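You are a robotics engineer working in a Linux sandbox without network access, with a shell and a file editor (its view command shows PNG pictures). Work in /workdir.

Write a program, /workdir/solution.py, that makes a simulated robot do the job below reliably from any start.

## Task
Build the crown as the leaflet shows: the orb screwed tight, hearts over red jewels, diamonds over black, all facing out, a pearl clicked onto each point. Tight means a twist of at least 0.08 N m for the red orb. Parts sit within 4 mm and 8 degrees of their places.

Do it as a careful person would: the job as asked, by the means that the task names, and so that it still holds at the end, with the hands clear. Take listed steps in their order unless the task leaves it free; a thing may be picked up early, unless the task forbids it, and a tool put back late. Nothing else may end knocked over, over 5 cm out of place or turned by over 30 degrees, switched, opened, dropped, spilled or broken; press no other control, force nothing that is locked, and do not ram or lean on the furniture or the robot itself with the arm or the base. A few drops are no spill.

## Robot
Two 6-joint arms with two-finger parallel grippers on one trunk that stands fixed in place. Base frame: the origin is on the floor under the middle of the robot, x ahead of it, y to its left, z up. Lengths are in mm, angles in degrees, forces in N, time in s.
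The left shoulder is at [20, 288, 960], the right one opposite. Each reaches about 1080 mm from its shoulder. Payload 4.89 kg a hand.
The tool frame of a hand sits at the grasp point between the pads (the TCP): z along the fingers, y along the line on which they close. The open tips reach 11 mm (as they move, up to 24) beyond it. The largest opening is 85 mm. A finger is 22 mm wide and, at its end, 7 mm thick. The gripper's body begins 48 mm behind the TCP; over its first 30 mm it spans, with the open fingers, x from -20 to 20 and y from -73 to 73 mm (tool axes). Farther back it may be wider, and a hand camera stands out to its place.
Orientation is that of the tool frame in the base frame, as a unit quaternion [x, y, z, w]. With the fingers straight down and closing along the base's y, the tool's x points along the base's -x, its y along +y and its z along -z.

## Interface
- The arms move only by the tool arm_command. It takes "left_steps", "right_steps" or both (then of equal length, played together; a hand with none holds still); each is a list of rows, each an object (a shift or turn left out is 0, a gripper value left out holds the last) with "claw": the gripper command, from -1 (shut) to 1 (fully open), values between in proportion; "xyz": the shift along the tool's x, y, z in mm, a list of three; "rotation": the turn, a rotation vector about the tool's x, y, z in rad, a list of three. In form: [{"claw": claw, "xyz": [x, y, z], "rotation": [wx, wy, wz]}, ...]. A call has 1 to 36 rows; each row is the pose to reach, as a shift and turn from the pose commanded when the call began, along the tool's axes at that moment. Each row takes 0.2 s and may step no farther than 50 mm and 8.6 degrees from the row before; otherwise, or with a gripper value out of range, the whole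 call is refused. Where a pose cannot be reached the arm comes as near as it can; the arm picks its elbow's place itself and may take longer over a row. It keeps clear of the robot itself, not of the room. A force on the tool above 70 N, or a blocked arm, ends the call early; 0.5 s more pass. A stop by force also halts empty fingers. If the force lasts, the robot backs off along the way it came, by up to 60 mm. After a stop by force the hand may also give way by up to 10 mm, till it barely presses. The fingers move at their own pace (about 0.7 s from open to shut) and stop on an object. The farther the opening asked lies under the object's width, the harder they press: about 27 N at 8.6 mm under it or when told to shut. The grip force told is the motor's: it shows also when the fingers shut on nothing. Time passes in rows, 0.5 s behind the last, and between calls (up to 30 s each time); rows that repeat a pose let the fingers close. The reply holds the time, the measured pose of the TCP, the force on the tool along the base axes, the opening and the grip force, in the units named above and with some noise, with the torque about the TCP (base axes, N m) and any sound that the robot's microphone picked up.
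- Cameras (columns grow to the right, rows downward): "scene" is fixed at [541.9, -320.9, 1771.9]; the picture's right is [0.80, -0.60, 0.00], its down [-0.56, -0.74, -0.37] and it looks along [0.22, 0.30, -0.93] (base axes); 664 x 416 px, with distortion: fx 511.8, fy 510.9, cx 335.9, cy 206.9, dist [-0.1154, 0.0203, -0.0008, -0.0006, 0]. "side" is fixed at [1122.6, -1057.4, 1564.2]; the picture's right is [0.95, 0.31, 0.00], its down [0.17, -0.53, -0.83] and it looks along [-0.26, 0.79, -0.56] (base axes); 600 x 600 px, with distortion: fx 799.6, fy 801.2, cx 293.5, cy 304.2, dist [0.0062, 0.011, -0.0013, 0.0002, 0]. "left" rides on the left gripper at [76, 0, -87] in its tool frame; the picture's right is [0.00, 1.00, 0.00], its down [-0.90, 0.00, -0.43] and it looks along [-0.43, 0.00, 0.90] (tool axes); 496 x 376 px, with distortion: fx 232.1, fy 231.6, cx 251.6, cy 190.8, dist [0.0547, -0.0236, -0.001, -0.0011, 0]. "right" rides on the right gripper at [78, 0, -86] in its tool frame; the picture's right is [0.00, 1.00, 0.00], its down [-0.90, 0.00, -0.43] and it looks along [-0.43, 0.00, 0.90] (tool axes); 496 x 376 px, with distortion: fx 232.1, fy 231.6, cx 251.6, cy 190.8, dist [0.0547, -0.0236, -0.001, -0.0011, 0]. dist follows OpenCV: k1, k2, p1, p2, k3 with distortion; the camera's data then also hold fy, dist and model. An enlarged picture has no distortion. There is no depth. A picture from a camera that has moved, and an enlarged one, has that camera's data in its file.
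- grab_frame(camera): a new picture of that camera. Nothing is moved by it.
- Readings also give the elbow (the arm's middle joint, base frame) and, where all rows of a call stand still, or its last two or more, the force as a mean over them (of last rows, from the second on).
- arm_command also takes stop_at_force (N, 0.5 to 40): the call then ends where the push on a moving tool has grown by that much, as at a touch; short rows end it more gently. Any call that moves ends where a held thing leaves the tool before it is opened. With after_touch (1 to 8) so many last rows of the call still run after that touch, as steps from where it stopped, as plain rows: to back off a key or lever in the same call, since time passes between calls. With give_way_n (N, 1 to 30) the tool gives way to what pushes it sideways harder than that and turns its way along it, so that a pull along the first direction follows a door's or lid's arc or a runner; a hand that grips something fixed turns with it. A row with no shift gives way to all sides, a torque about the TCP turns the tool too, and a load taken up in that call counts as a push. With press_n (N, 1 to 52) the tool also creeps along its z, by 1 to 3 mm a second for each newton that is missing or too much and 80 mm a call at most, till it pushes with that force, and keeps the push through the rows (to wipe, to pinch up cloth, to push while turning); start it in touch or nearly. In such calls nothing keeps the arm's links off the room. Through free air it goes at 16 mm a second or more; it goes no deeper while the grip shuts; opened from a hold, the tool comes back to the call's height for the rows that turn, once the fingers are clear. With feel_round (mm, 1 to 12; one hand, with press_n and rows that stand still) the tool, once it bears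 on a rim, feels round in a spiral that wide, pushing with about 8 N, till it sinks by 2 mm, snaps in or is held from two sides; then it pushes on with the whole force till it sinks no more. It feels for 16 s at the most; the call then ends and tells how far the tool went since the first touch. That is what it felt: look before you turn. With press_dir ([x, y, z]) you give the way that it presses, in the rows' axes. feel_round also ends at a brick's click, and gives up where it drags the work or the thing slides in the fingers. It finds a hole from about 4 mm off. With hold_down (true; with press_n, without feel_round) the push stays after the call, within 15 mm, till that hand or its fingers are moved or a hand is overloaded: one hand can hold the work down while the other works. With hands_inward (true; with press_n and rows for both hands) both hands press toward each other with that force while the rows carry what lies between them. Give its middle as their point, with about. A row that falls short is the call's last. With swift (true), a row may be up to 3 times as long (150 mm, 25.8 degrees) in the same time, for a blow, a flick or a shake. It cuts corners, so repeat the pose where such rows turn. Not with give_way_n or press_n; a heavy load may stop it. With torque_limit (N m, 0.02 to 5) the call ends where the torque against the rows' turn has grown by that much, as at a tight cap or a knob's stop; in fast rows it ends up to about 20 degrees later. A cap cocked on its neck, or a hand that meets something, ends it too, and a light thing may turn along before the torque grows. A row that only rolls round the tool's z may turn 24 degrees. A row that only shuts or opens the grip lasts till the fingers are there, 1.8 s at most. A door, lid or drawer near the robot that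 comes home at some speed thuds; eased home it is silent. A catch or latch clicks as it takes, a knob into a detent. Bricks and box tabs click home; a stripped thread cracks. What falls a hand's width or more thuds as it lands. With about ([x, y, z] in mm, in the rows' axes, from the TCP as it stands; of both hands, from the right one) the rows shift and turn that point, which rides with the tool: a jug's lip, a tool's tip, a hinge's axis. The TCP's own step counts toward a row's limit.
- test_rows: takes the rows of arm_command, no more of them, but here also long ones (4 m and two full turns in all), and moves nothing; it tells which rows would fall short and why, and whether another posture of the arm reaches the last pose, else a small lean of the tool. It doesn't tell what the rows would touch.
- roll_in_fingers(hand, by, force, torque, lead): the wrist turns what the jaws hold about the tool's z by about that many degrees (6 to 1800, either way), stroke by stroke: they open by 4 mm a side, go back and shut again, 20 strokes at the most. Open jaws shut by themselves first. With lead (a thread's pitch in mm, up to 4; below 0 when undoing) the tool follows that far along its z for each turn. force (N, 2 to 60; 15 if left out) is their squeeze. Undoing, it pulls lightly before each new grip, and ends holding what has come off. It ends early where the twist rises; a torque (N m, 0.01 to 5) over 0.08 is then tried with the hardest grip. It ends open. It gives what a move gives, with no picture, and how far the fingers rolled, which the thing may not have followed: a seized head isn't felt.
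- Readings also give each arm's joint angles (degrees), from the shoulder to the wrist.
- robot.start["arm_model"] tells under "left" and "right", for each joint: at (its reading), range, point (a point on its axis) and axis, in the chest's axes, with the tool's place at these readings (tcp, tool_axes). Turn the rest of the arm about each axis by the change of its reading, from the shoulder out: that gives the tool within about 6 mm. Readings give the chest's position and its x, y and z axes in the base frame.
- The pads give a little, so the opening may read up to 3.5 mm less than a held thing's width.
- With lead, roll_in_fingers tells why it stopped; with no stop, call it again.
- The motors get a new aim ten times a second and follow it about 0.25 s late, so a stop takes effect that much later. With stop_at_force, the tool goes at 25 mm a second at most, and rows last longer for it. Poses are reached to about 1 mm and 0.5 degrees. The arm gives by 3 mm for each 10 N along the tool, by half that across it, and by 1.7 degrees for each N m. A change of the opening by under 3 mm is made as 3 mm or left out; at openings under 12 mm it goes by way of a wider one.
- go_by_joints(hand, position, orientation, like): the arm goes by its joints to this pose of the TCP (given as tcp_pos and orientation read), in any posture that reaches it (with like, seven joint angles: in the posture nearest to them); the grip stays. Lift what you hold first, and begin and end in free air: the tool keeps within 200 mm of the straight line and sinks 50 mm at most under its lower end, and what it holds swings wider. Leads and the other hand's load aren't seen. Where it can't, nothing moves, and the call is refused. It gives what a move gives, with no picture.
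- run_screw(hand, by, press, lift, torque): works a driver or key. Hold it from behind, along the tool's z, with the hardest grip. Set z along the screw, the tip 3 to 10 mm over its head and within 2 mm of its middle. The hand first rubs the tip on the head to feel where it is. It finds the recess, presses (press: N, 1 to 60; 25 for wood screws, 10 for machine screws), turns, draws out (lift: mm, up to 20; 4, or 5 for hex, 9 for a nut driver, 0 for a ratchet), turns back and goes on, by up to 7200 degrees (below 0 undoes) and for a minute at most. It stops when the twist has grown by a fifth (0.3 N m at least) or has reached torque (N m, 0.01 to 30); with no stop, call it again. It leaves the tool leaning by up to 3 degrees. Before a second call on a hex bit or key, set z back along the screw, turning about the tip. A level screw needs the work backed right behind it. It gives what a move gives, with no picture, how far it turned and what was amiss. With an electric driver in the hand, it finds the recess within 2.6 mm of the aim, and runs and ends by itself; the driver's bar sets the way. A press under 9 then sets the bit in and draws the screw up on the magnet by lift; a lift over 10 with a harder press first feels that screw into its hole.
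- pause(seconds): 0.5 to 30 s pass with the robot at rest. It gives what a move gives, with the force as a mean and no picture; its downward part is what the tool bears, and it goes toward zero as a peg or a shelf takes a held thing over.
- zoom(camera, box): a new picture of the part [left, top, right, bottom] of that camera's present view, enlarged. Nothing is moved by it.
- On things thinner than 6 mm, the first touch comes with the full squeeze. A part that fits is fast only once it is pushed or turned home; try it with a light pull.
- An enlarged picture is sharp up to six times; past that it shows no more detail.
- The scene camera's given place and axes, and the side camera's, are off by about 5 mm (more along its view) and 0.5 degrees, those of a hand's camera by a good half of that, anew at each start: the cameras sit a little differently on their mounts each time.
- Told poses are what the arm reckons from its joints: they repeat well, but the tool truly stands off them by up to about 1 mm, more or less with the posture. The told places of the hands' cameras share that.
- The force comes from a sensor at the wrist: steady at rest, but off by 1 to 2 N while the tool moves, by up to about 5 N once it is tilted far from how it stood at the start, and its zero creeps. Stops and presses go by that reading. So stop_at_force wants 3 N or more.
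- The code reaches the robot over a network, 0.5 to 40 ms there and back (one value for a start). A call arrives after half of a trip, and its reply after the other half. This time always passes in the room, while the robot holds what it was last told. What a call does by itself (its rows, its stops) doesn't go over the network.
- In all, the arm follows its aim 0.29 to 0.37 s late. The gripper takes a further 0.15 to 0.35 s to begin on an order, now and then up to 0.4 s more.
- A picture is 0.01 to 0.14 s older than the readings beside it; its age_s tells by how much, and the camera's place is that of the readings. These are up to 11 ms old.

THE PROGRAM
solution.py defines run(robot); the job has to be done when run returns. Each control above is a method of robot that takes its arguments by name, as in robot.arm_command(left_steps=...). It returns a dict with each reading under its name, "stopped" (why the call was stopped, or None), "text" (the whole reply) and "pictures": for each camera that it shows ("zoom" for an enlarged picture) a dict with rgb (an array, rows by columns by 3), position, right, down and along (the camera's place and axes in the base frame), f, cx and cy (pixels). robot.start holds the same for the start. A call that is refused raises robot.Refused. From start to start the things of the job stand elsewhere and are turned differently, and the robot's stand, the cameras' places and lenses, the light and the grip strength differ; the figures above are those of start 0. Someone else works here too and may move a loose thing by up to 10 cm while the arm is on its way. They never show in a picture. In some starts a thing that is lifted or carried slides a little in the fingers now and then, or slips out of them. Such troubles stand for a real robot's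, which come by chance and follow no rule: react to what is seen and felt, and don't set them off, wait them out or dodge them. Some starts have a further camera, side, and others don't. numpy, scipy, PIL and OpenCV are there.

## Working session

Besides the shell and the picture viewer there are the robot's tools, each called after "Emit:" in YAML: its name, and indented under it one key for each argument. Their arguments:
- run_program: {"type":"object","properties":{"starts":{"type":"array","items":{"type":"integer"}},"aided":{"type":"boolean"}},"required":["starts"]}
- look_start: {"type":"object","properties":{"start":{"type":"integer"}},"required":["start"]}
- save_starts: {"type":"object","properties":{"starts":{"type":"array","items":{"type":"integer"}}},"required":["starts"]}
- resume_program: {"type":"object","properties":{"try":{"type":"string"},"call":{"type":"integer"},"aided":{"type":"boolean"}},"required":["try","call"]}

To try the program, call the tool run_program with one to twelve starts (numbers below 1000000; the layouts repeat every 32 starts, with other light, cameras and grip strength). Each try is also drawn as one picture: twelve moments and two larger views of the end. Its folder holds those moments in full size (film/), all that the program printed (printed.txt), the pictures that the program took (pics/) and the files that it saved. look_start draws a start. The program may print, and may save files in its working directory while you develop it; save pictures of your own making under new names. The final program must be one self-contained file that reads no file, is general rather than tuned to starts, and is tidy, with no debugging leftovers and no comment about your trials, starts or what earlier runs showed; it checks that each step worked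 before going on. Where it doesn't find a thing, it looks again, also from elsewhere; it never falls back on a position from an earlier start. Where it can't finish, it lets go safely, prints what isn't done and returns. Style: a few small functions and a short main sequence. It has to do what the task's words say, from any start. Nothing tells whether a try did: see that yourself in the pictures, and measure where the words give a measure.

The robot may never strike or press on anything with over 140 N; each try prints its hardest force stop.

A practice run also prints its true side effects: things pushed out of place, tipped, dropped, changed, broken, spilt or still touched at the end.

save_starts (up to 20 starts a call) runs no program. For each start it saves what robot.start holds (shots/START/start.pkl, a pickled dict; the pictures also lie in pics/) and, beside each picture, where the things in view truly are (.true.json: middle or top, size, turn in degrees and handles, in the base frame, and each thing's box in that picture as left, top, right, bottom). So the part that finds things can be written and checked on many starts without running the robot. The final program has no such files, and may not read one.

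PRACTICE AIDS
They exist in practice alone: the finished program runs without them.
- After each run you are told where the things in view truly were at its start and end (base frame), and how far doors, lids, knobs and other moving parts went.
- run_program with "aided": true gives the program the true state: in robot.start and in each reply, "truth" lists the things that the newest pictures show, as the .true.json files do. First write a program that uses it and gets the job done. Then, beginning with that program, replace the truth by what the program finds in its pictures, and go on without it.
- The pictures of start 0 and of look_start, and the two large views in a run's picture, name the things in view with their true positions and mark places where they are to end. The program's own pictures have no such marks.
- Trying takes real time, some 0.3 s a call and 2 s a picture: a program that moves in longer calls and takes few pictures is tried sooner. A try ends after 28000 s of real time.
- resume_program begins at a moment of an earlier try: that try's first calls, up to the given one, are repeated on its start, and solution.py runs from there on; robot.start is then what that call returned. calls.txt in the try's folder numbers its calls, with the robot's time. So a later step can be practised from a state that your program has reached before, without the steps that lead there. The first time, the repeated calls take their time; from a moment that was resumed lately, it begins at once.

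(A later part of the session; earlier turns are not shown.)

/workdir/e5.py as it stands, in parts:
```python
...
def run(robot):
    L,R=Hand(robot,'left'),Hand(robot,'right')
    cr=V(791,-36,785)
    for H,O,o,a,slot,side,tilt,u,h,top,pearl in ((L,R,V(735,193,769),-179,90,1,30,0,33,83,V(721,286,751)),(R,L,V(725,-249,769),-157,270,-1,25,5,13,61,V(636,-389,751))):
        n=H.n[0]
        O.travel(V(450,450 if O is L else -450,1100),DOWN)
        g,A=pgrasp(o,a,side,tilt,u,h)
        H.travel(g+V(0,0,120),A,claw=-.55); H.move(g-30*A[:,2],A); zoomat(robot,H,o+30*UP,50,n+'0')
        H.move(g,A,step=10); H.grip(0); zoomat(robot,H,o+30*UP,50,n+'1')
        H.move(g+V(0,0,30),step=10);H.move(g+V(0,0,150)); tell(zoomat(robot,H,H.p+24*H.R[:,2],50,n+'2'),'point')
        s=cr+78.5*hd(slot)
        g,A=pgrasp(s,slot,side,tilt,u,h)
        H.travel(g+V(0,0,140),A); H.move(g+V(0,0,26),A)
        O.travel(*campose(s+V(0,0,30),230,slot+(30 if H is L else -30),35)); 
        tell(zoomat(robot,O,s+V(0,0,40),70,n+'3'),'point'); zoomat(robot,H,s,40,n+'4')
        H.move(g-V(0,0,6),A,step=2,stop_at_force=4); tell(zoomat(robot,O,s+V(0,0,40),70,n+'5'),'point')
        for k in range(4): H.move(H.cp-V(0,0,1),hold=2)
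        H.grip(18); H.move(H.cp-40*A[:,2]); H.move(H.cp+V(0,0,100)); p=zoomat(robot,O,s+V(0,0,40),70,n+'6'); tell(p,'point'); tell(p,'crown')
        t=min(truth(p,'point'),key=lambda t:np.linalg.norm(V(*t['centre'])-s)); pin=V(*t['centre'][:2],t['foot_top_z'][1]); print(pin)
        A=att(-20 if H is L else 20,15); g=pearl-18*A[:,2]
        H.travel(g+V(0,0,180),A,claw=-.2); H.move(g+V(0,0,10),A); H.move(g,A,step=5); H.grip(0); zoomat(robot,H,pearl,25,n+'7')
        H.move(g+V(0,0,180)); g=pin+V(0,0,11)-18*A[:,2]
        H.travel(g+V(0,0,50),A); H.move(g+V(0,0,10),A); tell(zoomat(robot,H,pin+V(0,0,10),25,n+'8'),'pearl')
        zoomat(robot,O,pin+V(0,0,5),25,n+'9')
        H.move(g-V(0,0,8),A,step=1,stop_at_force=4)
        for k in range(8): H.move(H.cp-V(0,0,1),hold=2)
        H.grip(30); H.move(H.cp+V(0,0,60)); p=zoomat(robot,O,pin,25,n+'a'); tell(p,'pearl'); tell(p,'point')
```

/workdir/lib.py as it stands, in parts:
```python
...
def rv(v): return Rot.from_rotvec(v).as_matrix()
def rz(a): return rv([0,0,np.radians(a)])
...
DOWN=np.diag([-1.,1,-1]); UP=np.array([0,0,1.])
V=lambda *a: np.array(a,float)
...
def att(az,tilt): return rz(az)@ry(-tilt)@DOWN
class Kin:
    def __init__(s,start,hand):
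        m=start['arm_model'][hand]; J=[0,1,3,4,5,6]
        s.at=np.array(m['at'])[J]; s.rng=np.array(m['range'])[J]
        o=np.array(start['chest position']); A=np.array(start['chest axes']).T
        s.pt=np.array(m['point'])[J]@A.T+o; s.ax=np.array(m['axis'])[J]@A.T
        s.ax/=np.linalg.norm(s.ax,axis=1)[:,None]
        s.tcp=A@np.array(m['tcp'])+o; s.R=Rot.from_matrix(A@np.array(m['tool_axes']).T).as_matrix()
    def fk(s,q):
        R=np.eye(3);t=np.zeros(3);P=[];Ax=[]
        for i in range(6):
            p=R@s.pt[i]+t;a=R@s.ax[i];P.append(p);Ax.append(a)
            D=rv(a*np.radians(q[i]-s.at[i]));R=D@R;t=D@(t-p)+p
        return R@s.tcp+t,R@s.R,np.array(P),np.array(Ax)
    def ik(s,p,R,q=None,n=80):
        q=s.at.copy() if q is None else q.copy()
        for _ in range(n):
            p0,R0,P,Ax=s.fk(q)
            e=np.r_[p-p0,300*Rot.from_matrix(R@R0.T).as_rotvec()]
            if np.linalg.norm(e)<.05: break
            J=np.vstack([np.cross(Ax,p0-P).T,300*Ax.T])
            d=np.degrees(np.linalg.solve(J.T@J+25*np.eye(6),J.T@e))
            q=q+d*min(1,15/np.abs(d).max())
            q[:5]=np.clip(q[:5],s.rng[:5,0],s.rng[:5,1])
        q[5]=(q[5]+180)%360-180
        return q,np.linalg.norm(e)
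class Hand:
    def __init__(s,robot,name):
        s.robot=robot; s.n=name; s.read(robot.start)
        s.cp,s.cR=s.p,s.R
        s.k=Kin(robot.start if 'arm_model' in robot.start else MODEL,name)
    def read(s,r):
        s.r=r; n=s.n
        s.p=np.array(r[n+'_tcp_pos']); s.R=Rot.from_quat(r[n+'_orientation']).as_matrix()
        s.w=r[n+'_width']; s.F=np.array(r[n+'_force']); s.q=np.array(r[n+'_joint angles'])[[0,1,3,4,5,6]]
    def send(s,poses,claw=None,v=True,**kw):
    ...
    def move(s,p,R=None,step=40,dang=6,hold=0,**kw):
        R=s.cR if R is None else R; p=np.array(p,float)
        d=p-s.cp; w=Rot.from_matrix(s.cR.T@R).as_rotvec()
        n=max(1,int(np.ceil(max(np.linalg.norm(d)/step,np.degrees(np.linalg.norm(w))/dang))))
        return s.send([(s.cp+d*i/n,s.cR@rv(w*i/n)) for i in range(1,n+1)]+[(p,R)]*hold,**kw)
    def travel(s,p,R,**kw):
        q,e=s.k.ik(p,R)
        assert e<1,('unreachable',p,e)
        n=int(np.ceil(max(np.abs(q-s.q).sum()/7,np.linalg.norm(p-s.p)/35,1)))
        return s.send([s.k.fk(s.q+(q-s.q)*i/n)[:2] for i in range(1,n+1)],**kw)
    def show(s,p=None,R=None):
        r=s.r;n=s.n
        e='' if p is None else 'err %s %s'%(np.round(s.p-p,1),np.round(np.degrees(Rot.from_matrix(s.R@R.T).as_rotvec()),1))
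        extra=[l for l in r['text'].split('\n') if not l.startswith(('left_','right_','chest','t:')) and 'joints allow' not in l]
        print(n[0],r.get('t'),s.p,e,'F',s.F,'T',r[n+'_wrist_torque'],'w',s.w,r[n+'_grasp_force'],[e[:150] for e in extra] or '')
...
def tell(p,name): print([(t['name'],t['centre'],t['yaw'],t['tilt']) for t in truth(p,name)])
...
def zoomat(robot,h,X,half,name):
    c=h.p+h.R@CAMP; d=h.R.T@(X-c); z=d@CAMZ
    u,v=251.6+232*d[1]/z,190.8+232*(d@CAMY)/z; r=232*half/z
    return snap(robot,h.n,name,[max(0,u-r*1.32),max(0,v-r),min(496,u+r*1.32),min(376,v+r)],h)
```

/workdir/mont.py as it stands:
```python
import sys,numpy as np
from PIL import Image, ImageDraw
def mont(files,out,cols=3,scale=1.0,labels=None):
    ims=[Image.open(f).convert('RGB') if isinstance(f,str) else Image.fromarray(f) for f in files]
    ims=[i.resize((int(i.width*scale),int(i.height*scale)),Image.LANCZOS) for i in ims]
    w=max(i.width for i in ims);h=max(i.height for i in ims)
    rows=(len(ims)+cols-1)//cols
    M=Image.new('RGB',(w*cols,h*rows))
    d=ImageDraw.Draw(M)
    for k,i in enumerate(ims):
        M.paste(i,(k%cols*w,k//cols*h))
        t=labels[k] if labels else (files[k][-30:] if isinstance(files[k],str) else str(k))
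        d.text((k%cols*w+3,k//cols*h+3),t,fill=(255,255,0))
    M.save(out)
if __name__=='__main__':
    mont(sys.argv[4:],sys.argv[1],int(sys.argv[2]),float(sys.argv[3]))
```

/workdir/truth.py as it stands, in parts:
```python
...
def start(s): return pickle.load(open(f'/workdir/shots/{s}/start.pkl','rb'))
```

Emit:
run_program:
  starts: [25]
  aided: true

```text
start 25: the program crashed; ended at 16 s after 10 calls; force stops 0; side effects: crown point is still touched; picture: runs/009_start25/film.png
truly, at the start (base frame, mm): crown band middle [791.0, -36.0, 776.0], turned 180.0 degrees; tall heart point middle [735.0, 193.0, 799.0], turned -89.0 degrees; short diamond point middle [725.0, -249.0, 788.0], turned -67.0 degrees; tall heart point middle [875.0, 196.0, 799.0], turned -89.0 degrees; short diamond point middle [805.0, 195.0, 788.0], turned -89.0 degrees; tall heart point middle [853.0, -194.0, 799.0], turned -67.0 degrees; short diamond point middle [789.0, -221.0, 788.0], turned -67.0 degrees; pearl middle [721.0, 286.0, 750.0], turned 34.0 degrees; pearl middle [966.0, -197.0, 750.0], turned -121.0 degrees; pearl middle [828.0, 329.0, 750.0], turned -9.0 degrees; pearl middle [637.0, -32.0, 750.0], turned 114.0 degrees; pearl middle [915.0, 46.0, 750.0], turned -108.0 degrees; pearl middle [636.0, -389.0, 750.0], turned -49.0 degrees; red orb middle [627.0, -136.0, 754.0], turned 117.0 degrees; slotted block middle [789.0, -221.0, 753.0], turned -67.0 degrees; slotted block middle [805.0, 195.0, 753.0], turned -89.0 degrees
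truly, at the end (base frame, mm): crown band middle [791.0, -36.0, 776.0], turned 180.0 degrees; tall heart point middle [734.0, 194.0, 950.0], turned -89.0 degrees; short diamond point middle [725.0, -249.0, 788.0], turned -67.0 degrees; tall heart point middle [875.0, 196.0, 799.0], turned -89.0 degrees; short diamond point middle [805.0, 195.0, 788.0], turned -89.0 degrees; tall heart point middle [853.0, -194.0, 799.0], turned -67.0 degrees; short diamond point middle [789.0, -221.0, 788.0], turned -67.0 degrees; pearl middle [721.0, 286.0, 750.0], turned 34.0 degrees; pearl middle [966.0, -197.0, 750.0], turned -121.0 degrees; pearl middle [828.0, 329.0, 750.0], turned -9.0 degrees; pearl middle [637.0, -32.0, 750.0], turned 114.0 degrees; pearl middle [915.0, 46.0, 750.0], turned -108.0 degrees; pearl middle [636.0, -389.0, 750.0], turned -49.0 degrees; red orb middle [627.0, -136.0, 754.0], turned 117.0 degrees; slotted block middle [805.0, 195.0, 753.0], turned -89.0 degrees; rib section middle [688.0, -521.0, 754.0], turned -82.0 degrees
r 4.1 [ 449.4 -449.7 1099.5] err [-0.6  0.3 -0.5] [ 0.1  0.  -0. ] F [ 0.  -0.1 -0.6] T [0.01, 0.02, 0.0] w 85.2 0.1 
l 9.8 [735.  205.2 942.3] err [ 0.2  0.2 -0.5] [-0.1 -0.  -0.2] F [ 0.6 -1.1 -0.2] T [0.11, 0.09, -0.03] w 19.2 0.1 
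l 11.1 [733.8 220.1 848.5] err [-0.7  0.1 -0.3] [-0.2 -0.1 -0.2] F [ 0.8 -0.3  0. ] T [0.02, 0.1, -0.04] w 19.2 0.0 
l 12.5 [734.  204.9 822.7] err [-0.8 -0.1 -0.1] [-0.1 -0.1 -0.3] F [ 1.  -0.4  0.5] T [0.08, 0.14, -0.07] w 19.2 0.0 
l 13.7 [734.1 204.9 822.6] err [-0.7 -0.1 -0.2] [-0.1 -0.2 -0.2] F [ 1.5 -0.5  0.3] T [0.05, 0.12, -0.06] w 4.0 34.1 
l 15.2 [734.  205.  852.6] err [-0.8  0.  -0.2] [-0.1 -0.1 -0.3] F [ 1.1 -1.6 -0.7] T [0.15, 0.14, -0.08] w 4.0 34.0 
l 16.4 [734.2 205.1 973.2] err [-0.6  0.1  0.4] [ 0.   0.1 -0. ] F [ 0.5 -0.3 -0.8] T [-0.03, 0.07, -0.04] w 4.0 34.4 
[('tall heart point', [734.0, 194.0, 950.0], -89.0, 0), ('short diamond point', [725.0, -249.0, 788.0], -67.0, 0), ('tall heart point', [875.0, 196.0, 799.0], -89.0, 0), ('short diamond point', [805.0, 195.0, 788.0], -89.0, 0), ('tall heart point', [853.0, -194.0, 799.0], -67.0, 0), ('short diamond point', [789.0, -221.0, 788.0], -67.0, 0)]
Traceback (most recent call last):
  File "solution.py", line 118, in run
    H.travel(g+V(0,0,140),A); H.move(g+V(0,0,26),A)
    ~~~~~~~~^^^^^^^^^^^^^^^^
  File "solution.py", line 69, in travel
    assert e<1,('unreachable',p,e)
           ^^^
AssertionError: ('unreachable', array([803.        ,  42.5       , 978.78460969]), np.float64(821.6005977715516))
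```

```bash
cd /workdir; python3 - <<'E'
s=open('lib.py').read()
a=s.index('class Kin'); b=s.index('class Hand')
s=s[:a]+'''def posture(side,p,R):
    w=p-242*R[:,2]-V(60,420*side,960)
    psi=np.arctan2(w[1],w[0])+side*np.arcsin(134/np.hypot(w[0],w[1]))
    m=V(-np.sin(psi),np.cos(psi),0); k=np.cross(R[:,2],m)
    return np.linalg.norm(w+134*side*m-100*k/np.linalg.norm(k)), np.degrees(np.arctan2(-m@R[:,0],m@R[:,1]))
def split(R):
    z=R[:,2]; ax=np.cross(-UP,z); t=ax/max(np.linalg.norm(ax),1e-9)*np.arccos(np.clip(-z[2],-1,1))
    Y=rv(-t)@R@DOWN
    return t,np.degrees(np.arctan2(Y[1,0],Y[0,0]))
'''+s[b:]
s=s.replace("        s.k=Kin(robot.start if 'arm_model' in robot.start else MODEL,name)\n","        s.side=1 if name=='left' else -1\n")
a=s.index('    def travel'); b=s.index('    def show')
s=s[:a]+'''    def travel(s,p,R,**kw):
        (D,j1),(_,j0)=posture(s.side,p,R),posture(s.side,s.cp,s.cR)
        assert D<812 and abs(j1)<173,('unreachable',p,D,j1)
        (t0,y0),(t1,y1)=split(s.cR),split(R)
        y1+=360*np.round(((-j1+j0)*-1*SG-(y1-y0))/360)
        n=int(np.ceil(max((abs(y1-y0)+np.degrees(np.linalg.norm(t1-t0)))/8,np.linalg.norm(p-s.cp)/45,1)))
        return s.send([(s.cp+(p-s.cp)*i/n,rv(t0+(t1-t0)*i/n)@rz(y0+(y1-y0)*i/n)@DOWN) for i in range(1,n+1)],**kw)
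'''.replace("((-j1+j0)*-1*SG-(y1-y0))","(j1-j0-(y1-y0))")+s[b:]
open('lib.py','w').write(s)
E
python3 - <<'E'
from lib import *
import kin,truth as T
st=T.start(0)
for h,sd in(('left',1),('right',-1)):
    k=kin.Kin(st,h)
    for p,R in((V(800,0,900),att(0,0)),(V(800,0,900),att(60,30)),(V(700,100,800),att(-120,-40))):
        q,e=k.ik(p,R); print(np.round(q),round(e,2),np.sqrt(425**2+392**2+2*425*392*np.cos(np.radians(q[2]))),posture(sd,p,R))
E
```

```text
[21. 56. 42. 98. 90. 21.] 0.04 762.2448195653387 (np.float64(762.309091622053), np.float64(20.516969439114703))
[ 29.  59.  42. 101. 120.  89.] 0.0 762.6530792241616 (np.float64(762.5986758874182), np.float64(88.49935395086021))
[ 28.  48.  83. 133. 130. -92.] 0.0 611.0832526141868 (np.float64(611.0253144529592), np.float64(-92.23741254773077))
[21. 56. 42. 98. 90. 21.] 0.0 762.1090260536694 (np.float64(762.309091622053), np.float64(-20.516969439114703))
[ 15.  45.  74. 141.  69. -41.] 0.0 653.7587117022631 (np.float64(653.9550173110965), np.float64(41.30885707188501))
[ 23.  51.  88. 173.  67. 150.] 0.01 585.7924178050797 (np.float64(586.0109736327009), np.float64(-150.07969491762503))
```

```bash
cd /workdir; sed -i 's/(L,R,V(735,193,769),-179,90,1,30/(L,R,V(735,193,769),-179,90,-1,30/; s/(R,L,V(725,-249,769),-157,270,-1,25/(R,L,V(725,-249,769),-157,270,1,25/' e5.py; cat lib.py e5.py > solution.py
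```

```text
(no output)
```

Emit:
run_program:
  starts: [25]
  aided: true

```text
start 25: the program crashed; ended at 84 s after 60 calls; force stops 0; side effects: crown point is still touched; picture: runs/010_start25/film.png
truly, at the start (base frame, mm): crown band middle [791.0, -36.0, 776.0], turned 180.0 degrees; tall heart point middle [735.0, 193.0, 799.0], turned -89.0 degrees; short diamond point middle [725.0, -249.0, 788.0], turned -67.0 degrees; tall heart point middle [875.0, 196.0, 799.0], turned -89.0 degrees; short diamond point middle [805.0, 195.0, 788.0], turned -89.0 degrees; tall heart point middle [853.0, -194.0, 799.0], turned -67.0 degrees; short diamond point middle [789.0, -221.0, 788.0], turned -67.0 degrees; pearl middle [721.0, 286.0, 750.0], turned 34.0 degrees; pearl middle [966.0, -197.0, 750.0], turned -121.0 degrees; pearl middle [828.0, 329.0, 750.0], turned -9.0 degrees; pearl middle [637.0, -32.0, 750.0], turned 114.0 degrees; pearl middle [915.0, 46.0, 750.0], turned -108.0 degrees; pearl middle [636.0, -389.0, 750.0], turned -49.0 degrees; red orb middle [627.0, -136.0, 754.0], turned 117.0 degrees; slotted block middle [789.0, -221.0, 753.0], turned -67.0 degrees; slotted block middle [805.0, 195.0, 753.0], turned -89.0 degrees
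truly, at the end (base frame, mm): crown band middle [791.0, -37.0, 776.0], turned -180.0 degrees; tall heart point middle [790.0, 40.0, 818.0], turned -180.0 degrees; short diamond point middle [792.0, -113.0, 831.0], turned 1.0 degrees; tall heart point middle [875.0, 196.0, 799.0], turned -89.0 degrees; short diamond point middle [805.0, 195.0, 788.0], turned -89.0 degrees; tall heart point middle [853.0, -194.0, 799.0], turned -67.0 degrees; short diamond point middle [789.0, -221.0, 788.0], turned -67.0 degrees; pearl middle [790.0, 40.0, 875.0], turned 34.0 degrees; pearl middle [966.0, -197.0, 750.0], turned -121.0 degrees; pearl middle [828.0, 329.0, 750.0], turned -9.0 degrees; pearl middle [637.0, -32.0, 750.0], turned 114.0 degrees; pearl middle [915.0, 46.0, 750.0], turned -108.0 degrees; pearl middle [636.0, -389.0, 750.0], turned -49.0 degrees; red orb middle [627.0, -136.0, 754.0], turned 117.0 degrees; slotted block middle [789.0, -221.0, 753.0], turned -67.0 degrees; slotted block middle [805.0, 195.0, 753.0], turned -89.0 degrees
 -49.0, 0)]
[('tall heart point', [790.0, 40.0, 818.0], -180.0, 0), ('short diamond point', [725.0, -249.0, 788.0], -67.0, 0), ('tall heart point', [875.0, 196.0, 799.0], -89.0, 0), ('short diamond point', [805.0, 195.0, 788.0], -89.0, 0), ('tall heart point', [853.0, -194.0, 799.0], -67.0, 0), ('short diamond point', [789.0, -221.0, 788.0], -67.0, 0)]
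l 64.3 [ 448.3  448.8 1099.3] err [-1.7 -1.2 -0.7] [-0.1 -0.3  0.2] F [1.6 0.1 0.7] T [-0.01, 0.22, -0.02] w 30.0 0.1 
r 71.8 [ 718.1 -234.2  924.3] err [-1.   0.9  0.5] [-0.2 -0.1 -0.2] F [ 0.1 -0.2 -0.5] T [-0.05, 0.01, 0.02] w 19.6 0.0 
r 73.2 [ 712.8 -222.7  831.5] err [-1.3  0.7  0.6] [-0.2  0.  -0.2] F [ 0.1 -1.3 -1.1] T [0.07, -0.02, 0.03] w 19.6 0.0 
r 74.8 [ 717.8 -234.4  803.6] err [-1.3  0.7 -0.2] [ 0.1  0.1 -0.2] F [ 0.  -0.5 -0.8] T [-0.03, -0.02, 0.05] w 19.6 0.0 
r 76.3 [ 717.8 -234.4  803.7] err [-1.3  0.7 -0.1] [ 0.1  0.1 -0.2] F [-0.3 -0.4 -0.4] T [-0.06, -0.03, 0.04] w 6.0 36.1 
r 77.8 [ 717.7 -234.2  834. ] err [-1.4  0.9  0.2] [ 0.1  0.1 -0.2] F [-0.7 -1.  -1.4] T [0.02, -0.11, 0.06] w 6.0 36.2 
r 79.0 [ 717.7 -234.4  954.2] err [-1.4  0.7  0.4] [ 0.1  0.1 -0.2] F [-0.1 -0.9 -0.7] T [0.03, -0.01, 0.04] w 6.0 36.8 
[('tall heart point', [790.0, 40.0, 818.0], -180.0, 0), ('short diamond point', [725.0, -249.0, 939.0], -66.0, 0), ('tall heart point', [875.0, 196.0, 799.0], -89.0, 0), ('short diamond point', [805.0, 195.0, 788.0], -89.0, 0), ('tall heart point', [853.0, -194.0, 799.0], -67.0, 0), ('short diamond point', [789.0, -221.0, 788.0], -67.0, 0)]
r 82.4 [ 775.1 -113.9  960.1] err [-0.8  0.6  0.3] [-0.1 -0.1 -0.1] F [-0.7 -0.1  0.5] T [0.02, -0.08, 0.02] w 6.0 35.9 
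r 83.7 [ 775.6 -114.1  846. ] err [-0.3  0.4  0.2] [-0.1  0.  -0.2] F [-0.2  0.5  0.3] T [-0.06, -0.02, 0.0] w 6.0 36.3 
Traceback (most recent call last):
  File "solution.py", line 104, in run
    O.travel(*campose(s+V(0,0,30),230,slot+(30 if H is L else -30),35));
    ~~~~~~~~^^^^^^^^^^^^^^^^^^^^^^^^^^^^^^^^^^^^^^^^^^^^^^^^^^^^^^^^^^^
  File "solution.py", line 52, in travel
    assert D<812 and abs(j1)<173,('unreachable',p,D,j1)
           ^^^^^^^^^^^^^^^^^^^^^
AssertionError: ('unreachable', array([830.29113297, -46.44576141, 909.96056013]), np.float64(815.9870258232891), np.float64(-107.04480674656335))
```

```bash
cd /workdir/runs/010_start25; python3 ../../mont.py ../../v/a.png 5 .8 l0.png l1.png l2.png l3.png l4.png l5.png l6.png l7.png l8.png l9.png la.png r0.png r1.png r2.png; sed -n 9,48p printed.txt | cut -c1-200 | sed 's/T \[[^]]*\]//'
```

```text
l 16.8 [778.9  42.6 978.3] err [-0.1  0.1 -0.5] [ 0.2 -0.1  0.2] F [ 1.2  0.  -0.1]  w 4.0 34.2 
l 18.1 [779.2  42.3 865.4] err [ 0.2 -0.2  0.6] [ 0.2 -0.3  0.2] F [ 1.5 -0.1  0.3]  w 4.0 33.9 
r 22.6 [830.5 -24.8 909.7] err [ 0.2  0.8 -0.3] [-0.1  0.1 -0. ] F [ 0.   1.5 -0.5]  w 85.2 0.1 
[('tall heart point', [791.0, 42.0, 842.0], -180.0, 0), ('short diamond point', [725.0, -249.0, 788.0], -67.0, 0), ('tall heart point', [875.0, 196.0, 799.0], -89.0, 0), ('short diamond point', [805.0
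l 24.3 [779.1  42.5 860.7] err [ 0.1  0.  27.9] [ 0.2 -0.2  0.3] F [ 1.8 -0.5  0.2]  w 4.0 34.1 ["stopped in row 5 (left hand): the force on the tool changed by as much as was aske
[('tall heart point', [792.0, 42.0, 838.0], -180.0, 0), ('short diamond point', [725.0, -249.0, 788.0], -67.0, 0), ('tall heart point', [875.0, 196.0, 799.0], -89.0, 0), ('short diamond point', [805.0
l 25.7 [779.   42.1 860. ] err [-0.1 -0.4  0.3] [-0.2 -0.1 -0.1] F [ 1.7 -0.7  0.4]  w 4.0 34.3 
l 27.0 [779.1  42.  859.5] err [ 0.  -0.5  0.8] [-0.2 -0.1 -0.1] F [ 1.6 -0.8  1.1]  w 4.0 33.8 
l 28.3 [778.9  42.6 859.3] err [-0.2  0.1  1.6] [-0.2 -0.1 -0.2] F [ 1.3 -1.4  2.1]  w 4.0 34.2 
l 29.6 [778.7  42.  856.6] err [-0.4 -0.5 -0.1] [-0.1  0.  -0. ] F [ 0.1 -1.2 -0.2]  w 4.0 33.8 
l 30.8 [779.1  42.9 856.9] err [0.  0.4 0.2] [-0.1  0.  -0. ] F [ 0.8 -0.4 -0.7]  w 17.9 0.0 
l 31.9 [758.8  43.3 891.3] err [-0.3  0.8 -0. ] [-0.1  0.  -0.1] F [1.4 0.1 0.1]  w 17.9 0.0 
l 33.2 [759.1  43.4 991.8] err [0.  0.9 0.5] [-0.1  0.  -0.1] F [ 1.5 -0.4 -0.3]  w 17.9 0.1 
[('tall heart point', [791.0, 42.0, 818.0], 180.0, 0), ('short diamond point', [725.0, -249.0, 788.0], -67.0, 0), ('tall heart point', [875.0, 196.0, 799.0], -89.0, 0), ('short diamond point', [805.0,
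[('crown band', [791.0, -35.0, 776.0], 180.0, 0)]
[791.  42. 871.]
l 35.2 [717.4 288.2 948.1] err [ 0.8  0.6 -0.3] [-0.5  0.  -0.1] F [1.  0.1 0.7]  w 34.1 0.2 
l 36.9 [717.5 287.7 778.6] err [0.9 0.1 0.2] [-0.4  0.  -0. ] F [ 0.3 -0.5  0.6]  w 34.1 0.0 
l 37.9 [717.3 287.9 768.3] err [ 0.7  0.3 -0.1] [-0.4  0.  -0. ] F [1.  0.  0.1]  w 34.1 0.1 
l 39.4 [717.3 287.9 768.2] err [ 0.7  0.3 -0.2] [-0.4  0.  -0.5] F [ 1.3  0.  -0.6]  w 17.6 37.6 
l 41.2 [717.1 288.7 947.6] err [ 0.5  1.1 -0.8] [-0.3  0.1 -0.5] F [ 0.4 -0.5  0.1]  w 17.6 37.1 
l 43.2 [786.7  44.  949.4] err [0.1 0.4 0. ] [-0.3  0.1 -0.5] F [1.  0.2 0. ]  w 17.6 38.2 
l 44.1 [786.6  43.8 910. ] err [-0.   0.2  0.6] [-0.2  0.1 -0.4] F [ 1.1 -0.2  0.6]  w 17.6 37.9 
[('pearl', [790.0, 42.0, 892.0], 34.0, 0), ('pearl', [966.0, -197.0, 750.0], -121.0, 0), ('pearl', [828.0, 329.0, 750.0], -9.0, 0), ('pearl', [637.0, -32.0, 750.0], 114.0, 0), ('pearl', [915.0, 46.0, 
l 48.0 [786.7  44.  897.4] err [0.1 0.4 6. ] [-0.2  0.2 -0.4] F [ 1.  -0.4  0.8]  w 17.6 38.0 ["stopped in row 15 (left hand): the force on the tool changed by as much as was asked
l 49.3 [786.7  44.1 897.3] err [0.  0.1 0.9] [-0.  -0.1  0. ] F [ 1.1 -0.4  2.4]  w 17.6 37.9 
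l 50.6 [786.7  43.9 896.5] err [ 0.  -0.1  1.1] [-0.  -0.1  0. ] F [ 1.9 -0.4  1.5]  w 17.6 37.7 
l 51.9 [786.8  44.2 894.9] err [0.1 0.2 0.5] [-0.  -0.1  0. ] F [ 1.4 -0.2  4.1]  w 17.6 38.2 
l 53.2 [786.8  44.2 893.2] err [ 0.1  0.2 -0.2] [0. 0. 0.] F [0.7 0.2 0.2]  w 17.6 37.8 
l 54.4 [786.8  44.2 893. ] err [0.1 0.2 0.6] [-0.  -0.1  0. ] F [1.  0.3 2.5]  w 17.6 37.4 
l 55.7 [786.7  44.1 891.3] err [ 0.   0.1 -0.1] [-0.  -0.1  0. ] F [0.3 0.2 2. ]  w 17.6 37.5 
l 57.0 [786.7  44.1 890.9] err [0.  0.1 0.5] [-0.  -0.1  0. ] F [ 0.2 -0.1  2.9]  w 17.6 38.2 
l 58.2 [786.6  44.  889.9] err [-0.1  0.   0.5] [-0.  -0.1  0. ] F [ 0.  -0.4  3.2]  w 17.6 37.7 
l 59.7 [786.5  44.1 888.7] err [-0.2  0.1 -0.7] [-0.  -0.1  0. ] F [ 0.7 -0.5  0.5]  w 30.0 0.0 
l 60.8 [786.1  44.2 949.2] err [-0.6  0.2 -0.2] [-0.  -0.1  0. ] F [ 0.5 -0.6 -0.3]  w 30.0 0.1 
[('pearl', [790.0, 40.0, 875.0], 34.0, 0), ('pearl', [966.0, -197.0, 750.0], -121.0, 0), ('pearl', [828.0, 329.0, 750.0], -9.0, 0), ('pearl', [637.0, -32.0, 750.0], 114.0, 0), ('pearl', [915.0, 46.0, 
[('tall heart point', [790.0, 40.0, 818.0], -180.0, 0), ('short diamond point', [725.0, -249.0, 788.0], -67.0, 0), ('tall heart point', [875.0, 196.0, 799.0], -89.0, 0), ('short diamond point', [805.0
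l 64.3 [ 448.3  448.8 1099.3] err [-1.7 -1.2 -0.7] [-0.1 -0.3  0.2] F [1.6 0.1 0.7]  w 30.0 0.1 
r 71.8 [ 718.1 -234.2  924.3] err [-1.   0.9  0.5] [-0.2 -0.1 -0.2] F [ 0.1 -0.2 -0.5]  w 19.6 0.0 
r 73.2 [ 712.8 -222.7  831.5] err [-1.3  0.7  0.6] [-0.2  0.  -0.2] F [ 0.1 -1.3 -1.1]  w 19.6 0.0 
```

View /workdir/v/a.png

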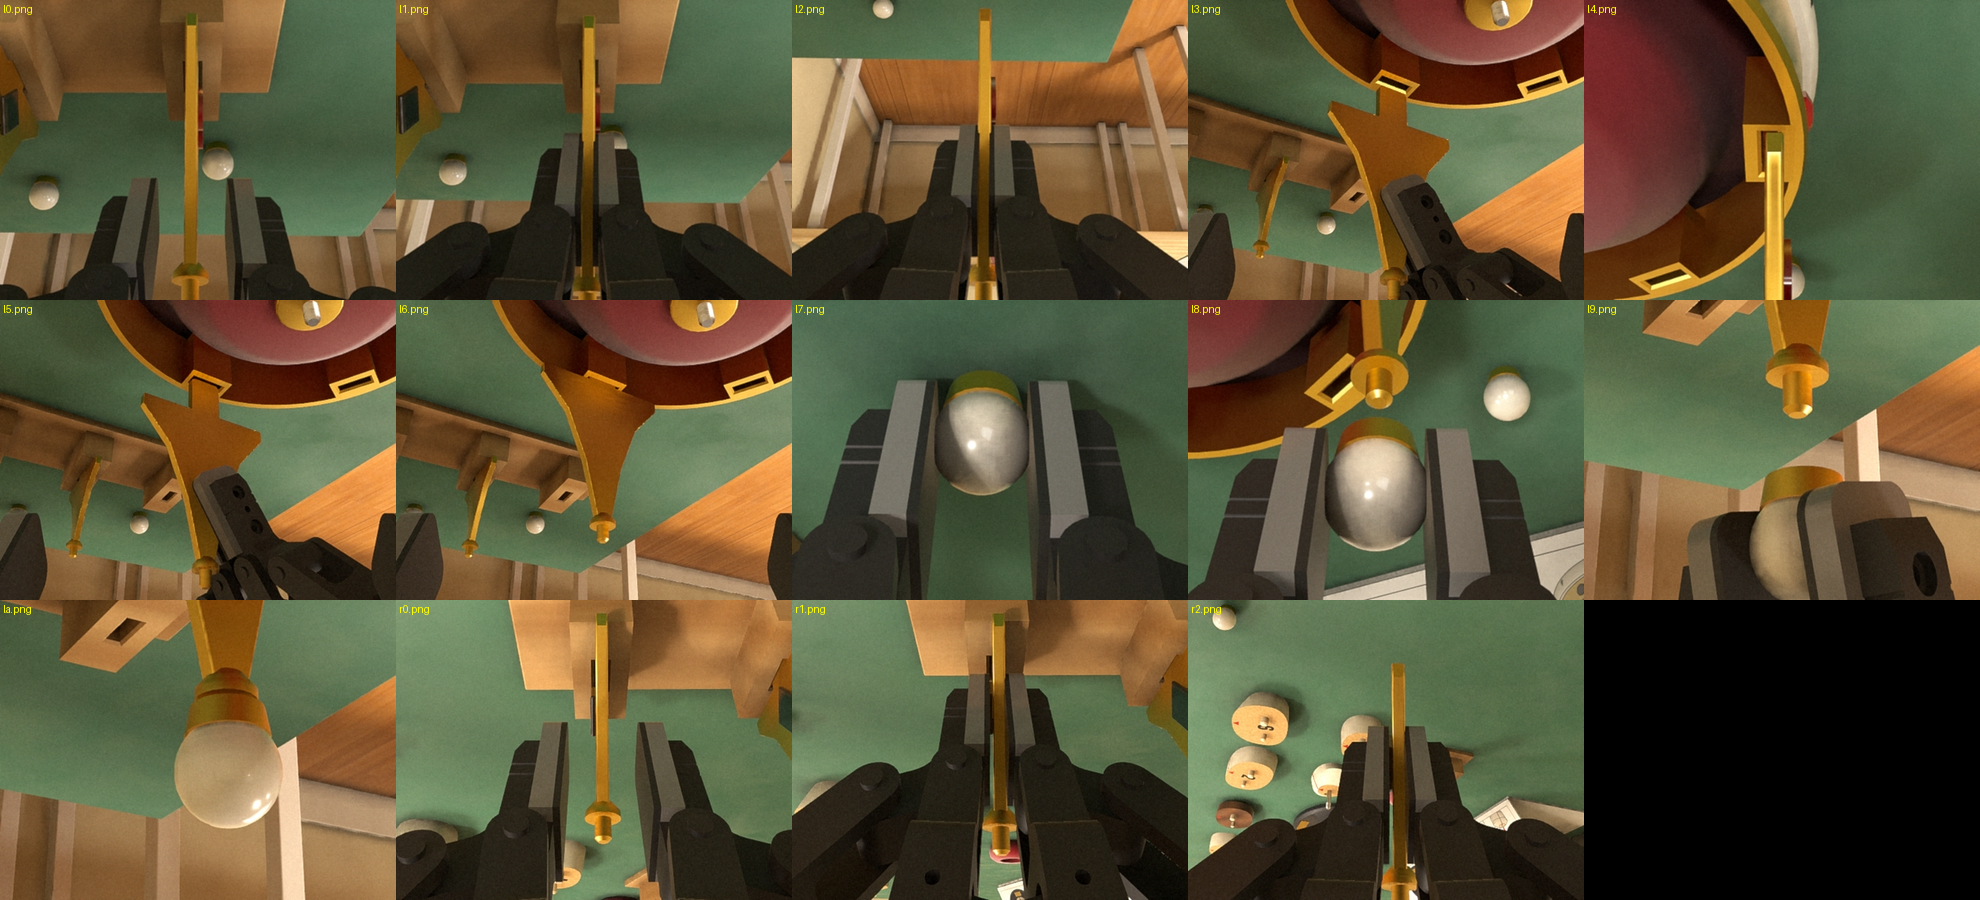

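```bash
cd /workdir; grep -i -c "click\|sound" runs/010_start25/printed.txt; grep -n "48.0 s\|44.1 s\|44.2 s\|44.3 s" runs/010_start25/calls.txt
cat > e6.py <<'E'
def run(robot):
    L,R=Hand(robot,'left'),Hand(robot,'right')
    pin=V(791,42,871); H=L;O=R
    H.move(H.cp-V(0,0,11),step=2)
    for k in range(14):
        r=H.move(H.cp-V(0,0,1.5),hold=2)
        if 'click' in r['text']: print(r['text'][-300:]); print(r.keys())
        if H.F[2]>25: break
    p=zoomat(robot,O,pin,25,'a');  tell(p,'pearl')
    for k in range(7):
        r=H.move(H.cp+V(0,0,2.5),hold=2)
    H.move(H.cp+V(0,0,20),step=5)
    p=zoomat(robot,O,pin+V(0,0,20),60,'b');  print([(t['name'],t['centre'],t['tilt']) for t in p['truth'] if t['centre'][2]>800 or 'crown' in t['name']])
E
cat lib.py e6.py > solution.py
```

```text
0
33:33 44.1 s arm_command
34:34 44.1 s zoom
35:35 44.3 s zoom
36:36 48.0 s arm_command
```

Emit:
resume_program:
  try: "010_start25"
  call: 33
  aided: true

```text
start 25: the program ran to its end; ended at 75 s after 25 calls; force stops 0; side effects: crown pearl is still touched; picture: runs/011_start25/film.png
truly, at the start (base frame, mm): crown band middle [791.0, -36.0, 776.0], turned 180.0 degrees; tall heart point middle [735.0, 193.0, 799.0], turned -89.0 degrees; short diamond point middle [725.0, -249.0, 788.0], turned -67.0 degrees; tall heart point middle [875.0, 196.0, 799.0], turned -89.0 degrees; short diamond point middle [805.0, 195.0, 788.0], turned -89.0 degrees; tall heart point middle [853.0, -194.0, 799.0], turned -67.0 degrees; short diamond point middle [789.0, -221.0, 788.0], turned -67.0 degrees; pearl middle [721.0, 286.0, 750.0], turned 34.0 degrees; pearl middle [966.0, -197.0, 750.0], turned -121.0 degrees; pearl middle [828.0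, 329.0, 750.0], turned -9.0 degrees; pearl middle [637.0, -32.0, 750.0], turned 114.0 degrees; pearl middle [915.0, 46.0, 750.0], turned -108.0 degrees; pearl middle [636.0, -389.0, 750.0], turned -49.0 degrees; red orb middle [627.0, -136.0, 754.0], turned 117.0 degrees; slotted block middle [789.0, -221.0, 753.0], turned -67.0 degrees; slotted block middle [805.0, 195.0, 753.0], turned -89.0 degrees
truly, at the end (base frame, mm): crown band middle [784.0, -29.0, 789.0], turned -179.0 degrees; tall heart point middle [786.0, 45.0, 844.0], turned -179.0 degrees; short diamond point middle [725.0, -249.0, 788.0], turned -67.0 degrees; tall heart point middle [875.0, 196.0, 799.0], turned -89.0 degrees; short diamond point middle [805.0, 195.0, 788.0], turned -89.0 degrees; tall heart point middle [853.0, -194.0, 799.0], turned -67.0 degrees; short diamond point middle [789.0, -221.0, 788.0], turned -67.0 degrees; pearl middle [789.0, 43.0, 899.0], turned 35.0 degrees; pearl middle [966.0, -197.0, 750.0], turned -121.0 degrees; pearl middle [828.0, 329.0, 750.0], turned -9.0 degrees; pearl middle [637.0, -32.0, 750.0], turned 114.0 degrees; pearl middle [915.0, 46.0, 750.0], turned -108.0 degrees; pearl middle [636.0, -389.0, 750.0], turned -49.0 degrees; red orb middle [627.0, -136.0, 754.0], turned 117.0 degrees; slotted block middle [805.0, 195.0, 753.0], turned -89.0 degrees; slotted block middle [789.0, -221.0, 753.0], turned -67.0 degrees
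.01] w 17.6 37.7 
l 52.4 [786.7  43.8 891.9] err [0.2 0.1 0.6] [0. 0. 0.] F [ 1.1 -0.8  1.7] T [0.1, 0.06, 0.02] w 17.6 37.4 
l 53.6 [786.6  44.3 890.5] err [0.1 0.6 0.7] [0. 0. 0.] F [ 0.3 -0.8  2.7] T [0.08, 0.05, 0.03] w 17.6 37.7 
l 54.9 [786.5  43.8 889. ] err [0.  0.1 0.7] [0. 0. 0.] F [ 0.5 -1.   3.6] T [0.09, 0.07, 0.03] w 17.6 38.1 
l 56.2 [786.6  43.9 888.6] err [0.1 0.2 1.8] [0. 0. 0.] F [ 0.7 -0.8  3.2] T [0.07, 0.09, 0.02] w 17.6 38.0 
l 57.5 [786.6  43.6 887.6] err [ 0.1 -0.1  2.3] [-0.  -0.1  0. ] F [ 0.  -1.2  6.2] T [0.07, 0.03, 0.03] w 17.6 37.7 
l 58.7 [786.8  43.2 888. ] err [ 0.3 -0.5  4.2] [-0.2 -0.2 -0. ] F [-0.2 -0.9  9.1] T [0.01, -0.03, 0.01] w 17.6 37.7 
l 60.0 [786.7  43.9 891.3] err [0.2 0.2 9. ] [-0.2 -0.6 -0.1] F [ 1.5 -0.6 15.8] T [0.0, 0.11, -0.01] w 17.6 37.9 ['heard: snap']
l 61.3 [786.7  43.7 891.4] err [ 0.2  0.  10.6] [-0.2 -0.6 -0.1] F [ 1.4 -0.5 17.8] T [-0.02, 0.12, -0.01] w 17.6 37.8 
l 62.5 [786.6  43.4 891.3] err [ 0.1 -0.3 12. ] [-0.2 -0.7 -0.1] F [ 1.4 -0.5 19.6] T [0.03, 0.12, 0.0] w 17.6 37.6 
l 63.8 [786.8  43.2 890.3] err [ 0.3 -0.5 12.5] [-0.2 -0.7 -0.1] F [ 1.4 -0.4 21.9] T [0.05, 0.17, -0.01] w 17.6 38.2 
[('pearl', [790.0, 42.0, 874.0], 34.0, 3), ('pearl', [966.0, -197.0, 750.0], -121.0, 0), ('pearl', [828.0, 329.0, 750.0], -9.0, 0), ('pearl', [637.0, -32.0, 750.0], 114.0, 0), ('pearl', [915.0, 46.0, 750.0], -108.0, 0), ('pearl', [636.0, -389.0, 750.0], -49.0, 0)]
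l 65.3 [786.9  44.1 890.2] err [0.4 0.4 9.9] [-0.2 -0.7 -0. ] F [ 1.3 -0.8 18. ] T [-0.02, 0.11, -0.02] w 17.6 37.9 
l 66.6 [786.8  43.8 890.3] err [0.3 0.1 7.5] [-0.2 -0.4 -0.1] F [ 2.5 -0.7 13.2] T [0.01, 0.13, -0.02] w 17.6 38.0 
l 67.8 [786.7  43.7 890.3] err [0.2 0.  5. ] [-0.1 -0.5 -0.1] F [ 3.1 -0.8  9.6] T [0.02, 0.13, -0.02] w 17.6 38.2 
l 69.1 [786.6  43.8 890.4] err [0.1 0.1 2.6] [-0.1 -0.3  0. ] F [ 3.4 -1.   6.4] T [0.05, 0.12, -0.01] w 17.6 37.8 
l 70.4 [785.7  43.7 890.9] err [-0.8  0.   0.6] [ 0.1 -0.1  0. ] F [ 2.6 -0.3  1. ] T [0.0, 0.07, -0.01] w 17.6 38.0 
l 71.7 [785.9  44.3 892.1] err [-0.6  0.6 -0.7] [0.2 0.1 0. ] F [ 0.3 -0.4 -1.8] T [0.04, 0.04, 0.02] w 17.6 37.4 
l 73.0 [786.1  44.2 894.9] err [-0.4  0.5 -0.4] [ 0.1  0.1 -0.1] F [ 1.2 -0.6 -1.9] T [0.12, 0.15, 0.0] w 17.6 37.8 
l 74.6 [785.8  44.4 915.9] err [-0.7  0.7  0.6] [ 0.2 -0.   0. ] F [ 0.6 -0.3 -2.7] T [0.2, 0.07, -0.01] w 17.6 38.0 
[('crown band', [784.0, -29.0, 789.0], 8), ('tall heart point', [786.0, 45.0, 844.0], 4), ('pearl', [789.0, 43.0, 899.0], 4)]
```

```bash
cd /workdir; cut -c1-250 runs/011_start25/printed.txt | sed 's/T \[[^]]*\]//' | head -30
```

```text
l 46.0 [786.3  43.9 898.5] err [-0.2  0.2 -0.3] [0.1 0.1 0. ] F [ 1.1 -0.3  0.1]  w 17.6 37.3 
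l 47.2 [786.5  44.  897.7] err [0.  0.3 0.4] [0. 0. 0.] F [ 1.9 -0.9  1.9]  w 17.6 37.3 
l 48.5 [786.3  44.  896.4] err [-0.2  0.3  0.6] [-0.  -0.1  0. ] F [ 1.9 -0.7  2.3]  w 17.6 38.3 
l 49.8 [786.3  44.  895.4] err [-0.2  0.3  1.1] [0. 0. 0.] F [ 0.8 -0.5  4. ]  w 17.6 37.6 
l 51.1 [786.7  44.1 892.9] err [0.2 0.4 0.1] [0.1 0.1 0. ] F [ 0.7 -0.4  0.5]  w 17.6 37.7 
l 52.4 [786.7  43.8 891.9] err [0.2 0.1 0.6] [0. 0. 0.] F [ 1.1 -0.8  1.7]  w 17.6 37.4 
l 53.6 [786.6  44.3 890.5] err [0.1 0.6 0.7] [0. 0. 0.] F [ 0.3 -0.8  2.7]  w 17.6 37.7 
l 54.9 [786.5  43.8 889. ] err [0.  0.1 0.7] [0. 0. 0.] F [ 0.5 -1.   3.6]  w 17.6 38.1 
l 56.2 [786.6  43.9 888.6] err [0.1 0.2 1.8] [0. 0. 0.] F [ 0.7 -0.8  3.2]  w 17.6 38.0 
l 57.5 [786.6  43.6 887.6] err [ 0.1 -0.1  2.3] [-0.  -0.1  0. ] F [ 0.  -1.2  6.2]  w 17.6 37.7 
l 58.7 [786.8  43.2 888. ] err [ 0.3 -0.5  4.2] [-0.2 -0.2 -0. ] F [-0.2 -0.9  9.1]  w 17.6 37.7 
l 60.0 [786.7  43.9 891.3] err [0.2 0.2 9. ] [-0.2 -0.6 -0.1] F [ 1.5 -0.6 15.8]  w 17.6 37.9 ['heard: snap']
l 61.3 [786.7  43.7 891.4] err [ 0.2  0.  10.6] [-0.2 -0.6 -0.1] F [ 1.4 -0.5 17.8]  w 17.6 37.8 
l 62.5 [786.6  43.4 891.3] err [ 0.1 -0.3 12. ] [-0.2 -0.7 -0.1] F [ 1.4 -0.5 19.6]  w 17.6 37.6 
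l 63.8 [786.8  43.2 890.3] err [ 0.3 -0.5 12.5] [-0.2 -0.7 -0.1] F [ 1.4 -0.4 21.9]  w 17.6 38.2 
[('pearl', [790.0, 42.0, 874.0], 34.0, 3), ('pearl', [966.0, -197.0, 750.0], -121.0, 0), ('pearl', [828.0, 329.0, 750.0], -9.0, 0), ('pearl', [637.0, -32.0, 750.0], 114.0, 0), ('pearl', [915.0, 46.0, 750.0], -108.0, 0), ('pearl', [636.0, -389.0, 750.
l 65.3 [786.9  44.1 890.2] err [0.4 0.4 9.9] [-0.2 -0.7 -0. ] F [ 1.3 -0.8 18. ]  w 17.6 37.9 
l 66.6 [786.8  43.8 890.3] err [0.3 0.1 7.5] [-0.2 -0.4 -0.1] F [ 2.5 -0.7 13.2]  w 17.6 38.0 
l 67.8 [786.7  43.7 890.3] err [0.2 0.  5. ] [-0.1 -0.5 -0.1] F [ 3.1 -0.8  9.6]  w 17.6 38.2 
l 69.1 [786.6  43.8 890.4] err [0.1 0.1 2.6] [-0.1 -0.3  0. ] F [ 3.4 -1.   6.4]  w 17.6 37.8 
l 70.4 [785.7  43.7 890.9] err [-0.8  0.   0.6] [ 0.1 -0.1  0. ] F [ 2.6 -0.3  1. ]  w 17.6 38.0 
l 71.7 [785.9  44.3 892.1] err [-0.6  0.6 -0.7] [0.2 0.1 0. ] F [ 0.3 -0.4 -1.8]  w 17.6 37.4 
l 73.0 [786.1  44.2 894.9] err [-0.4  0.5 -0.4] [ 0.1  0.1 -0.1] F [ 1.2 -0.6 -1.9]  w 17.6 37.8 
l 74.6 [785.8  44.4 915.9] err [-0.7  0.7  0.6] [ 0.2 -0.   0. ] F [ 0.6 -0.3 -2.7]  w 17.6 38.0 
[('crown band', [784.0, -29.0, 789.0], 8), ('tall heart point', [786.0, 45.0, 844.0], 4), ('pearl', [789.0, 43.0, 899.0], 4)]
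```

```bash
cd /workdir; cat > e7.py <<'E'
import time
def run(robot):
    t0=time.time()
    R=Hand(robot,'right'); rng=np.random.default_rng(0); A=att(20,15); g=V(780,-80,950)
    R.travel(g,A,v=False)
    def go(mode):
        d=rng.normal(size=3); d*=30/np.linalg.norm(d)
        R.move(g+d,A,v=False)
        if mode=='fast': R.move(g,A,v=False)
        if mode=='hold': R.move(g,A,v=False,hold=4)
        if mode=='ease': R.send([(g+d*k,A) for k in (.5,.2,.08,.03,.01,0)],v=False)
        if mode=='desc': R.move(g+V(0,0,12),A,v=False); R.move(g,A,step=1.5,v=False)
        if mode=='dith': R.send([(g+d*.3,A)]+[(g+V(1,1,1)*k,A) for k in (2,-1.6,1.3,-1,.8,-.6,.4,-.2,0)],v=False)
        if mode=='corr':
            R.move(g,A,v=False,hold=1); es=[R.p-g]
            for k in range(4):
                R.move(R.cp+(g-R.p)*.7,A,v=False); es.append(R.p-g)
            print('   ',np.round(np.linalg.norm(es,axis=1),1))
        if mode=='corrdesc':
            R.move(g+V(0,0,10),A,v=False); R.move(g+V(0,0,4),A,v=False,step=2); e=g-R.p; e[2]=0
            R.move(g+.6*e,A,step=1,v=False)
        return R.p-g
    for mode in('fast','hold','ease','desc','dith','corr','corrdesc'):
        e=np.array([go(mode) for k in range(10)])
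        print(mode,np.round(e.mean(0),2),np.round(e.std(0),2),np.round(np.abs(e).max(0),2))
    print(time.time()-t0)
E
cat lib.py e7.py > solution.py
```

```text
(no output)
```

Emit:
run_program:
  starts: [25]

```text
start 25: the program ran to its end; ended at 252 s after 211 calls; force stops 0; side effects: none; picture: runs/012_start25/film.png
truly, at the start (base frame, mm): crown band middle [791.0, -36.0, 776.0], turned 180.0 degrees; tall heart point middle [735.0, 193.0, 799.0], turned -89.0 degrees; short diamond point middle [725.0, -249.0, 788.0], turned -67.0 degrees; tall heart point middle [875.0, 196.0, 799.0], turned -89.0 degrees; short diamond point middle [805.0, 195.0, 788.0], turned -89.0 degrees; tall heart point middle [853.0, -194.0, 799.0], turned -67.0 degrees; short diamond point middle [789.0, -221.0, 788.0], turned -67.0 degrees; pearl middle [721.0, 286.0, 750.0], turned 34.0 degrees; pearl middle [966.0, -197.0, 750.0], turned -121.0 degrees; pearl middle [828.0, 329.0, 750.0], turned -9.0 degrees; pearl middle [637.0, -32.0, 750.0], turned 114.0 degrees; pearl middle [915.0, 46.0, 750.0], turned -108.0 degrees; pearl middle [636.0, -389.0, 750.0], turned -49.0 degrees; red orb middle [627.0, -136.0, 754.0], turned 117.0 degrees; slotted block middle [789.0, -221.0, 753.0], turned -67.0 degrees; slotted block middle [805.0, 195.0, 753.0], turned -89.0 degrees
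truly, at the end (base frame, mm): crown band middle [791.0, -36.0, 776.0], turned 180.0 degrees; tall heart point middle [735.0, 193.0, 799.0], turned -89.0 degrees; short diamond point middle [725.0, -249.0, 788.0], turned -67.0 degrees; tall heart point middle [875.0, 196.0, 799.0], turned -89.0 degrees; short diamond point middle [805.0, 195.0, 788.0], turned -89.0 degrees; tall heart point middle [853.0, -194.0, 799.0], turned -67.0 degrees; short diamond point middle [789.0, -221.0, 788.0], turned -67.0 degrees; pearl middle [721.0, 286.0, 750.0], turned 34.0 degrees; pearl middle [966.0, -197.0, 750.0], turned -121.0 degrees; pearl middle [828.0, 329.0, 750.0], turned -9.0 degrees; pearl middle [637.0, -32.0, 750.0], turned 114.0 degrees; pearl middle [915.0, 46.0, 750.0], turned -108.0 degrees; pearl middle [636.0, -389.0, 750.0], turned -49.0 degrees; red orb middle [627.0, -136.0, 754.0], turned 117.0 degrees; slotted block middle [789.0, -221.0, 753.0], turned -67.0 degrees; slotted block middle [805.0, 195.0, 753.0], turned -89.0 degrees
fast [-0.06  0.06 -0.26] [0.21 0.26 0.22] [0.4 0.4 0.6]
hold [-0.14  0.1  -0.21] [0.18 0.17 0.16] [0.4 0.4 0.4]
ease [-0.06 -0.03  0.05] [0.25 0.33 0.35] [0.4 0.6 0.7]
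desc [-0.06  0.02 -0.25] [0.16 0.22 0.23] [0.4 0.4 0.5]
dith [ 0.12  0.16 -0.43] [0.22 0.21 0.17] [0.5 0.6 0.6]
    [0.5 0.4 0.4 0.4 0.4]
    [0.6 0.6 0.8 0.6 0.6]
    [0.6 0.6 0.6 0.9 0.5]
    [0.6 0.5 0.5 1.  0.5]
    [0.9 0.6 0.6 0.9 0.6]
    [0.8 0.8 0.7 0.7 0.7]
    [0.7 0.8 1.  0.9 0.6]
    [0.7 0.9 0.9 0.5 0.5]
    [0.8 0.5 0.5 1.  0.5]
    [0.8 0.8 0.9 0.9 0.9]
corr [-0.06  0.19 -0.11] [0.27 0.35 0.37] [0.5 0.7 0.5]
corrdesc [0.   0.19 0.08] [0.21 0.22 0.2 ] [0.4 0.4 0.4]
249.2291226387024
```

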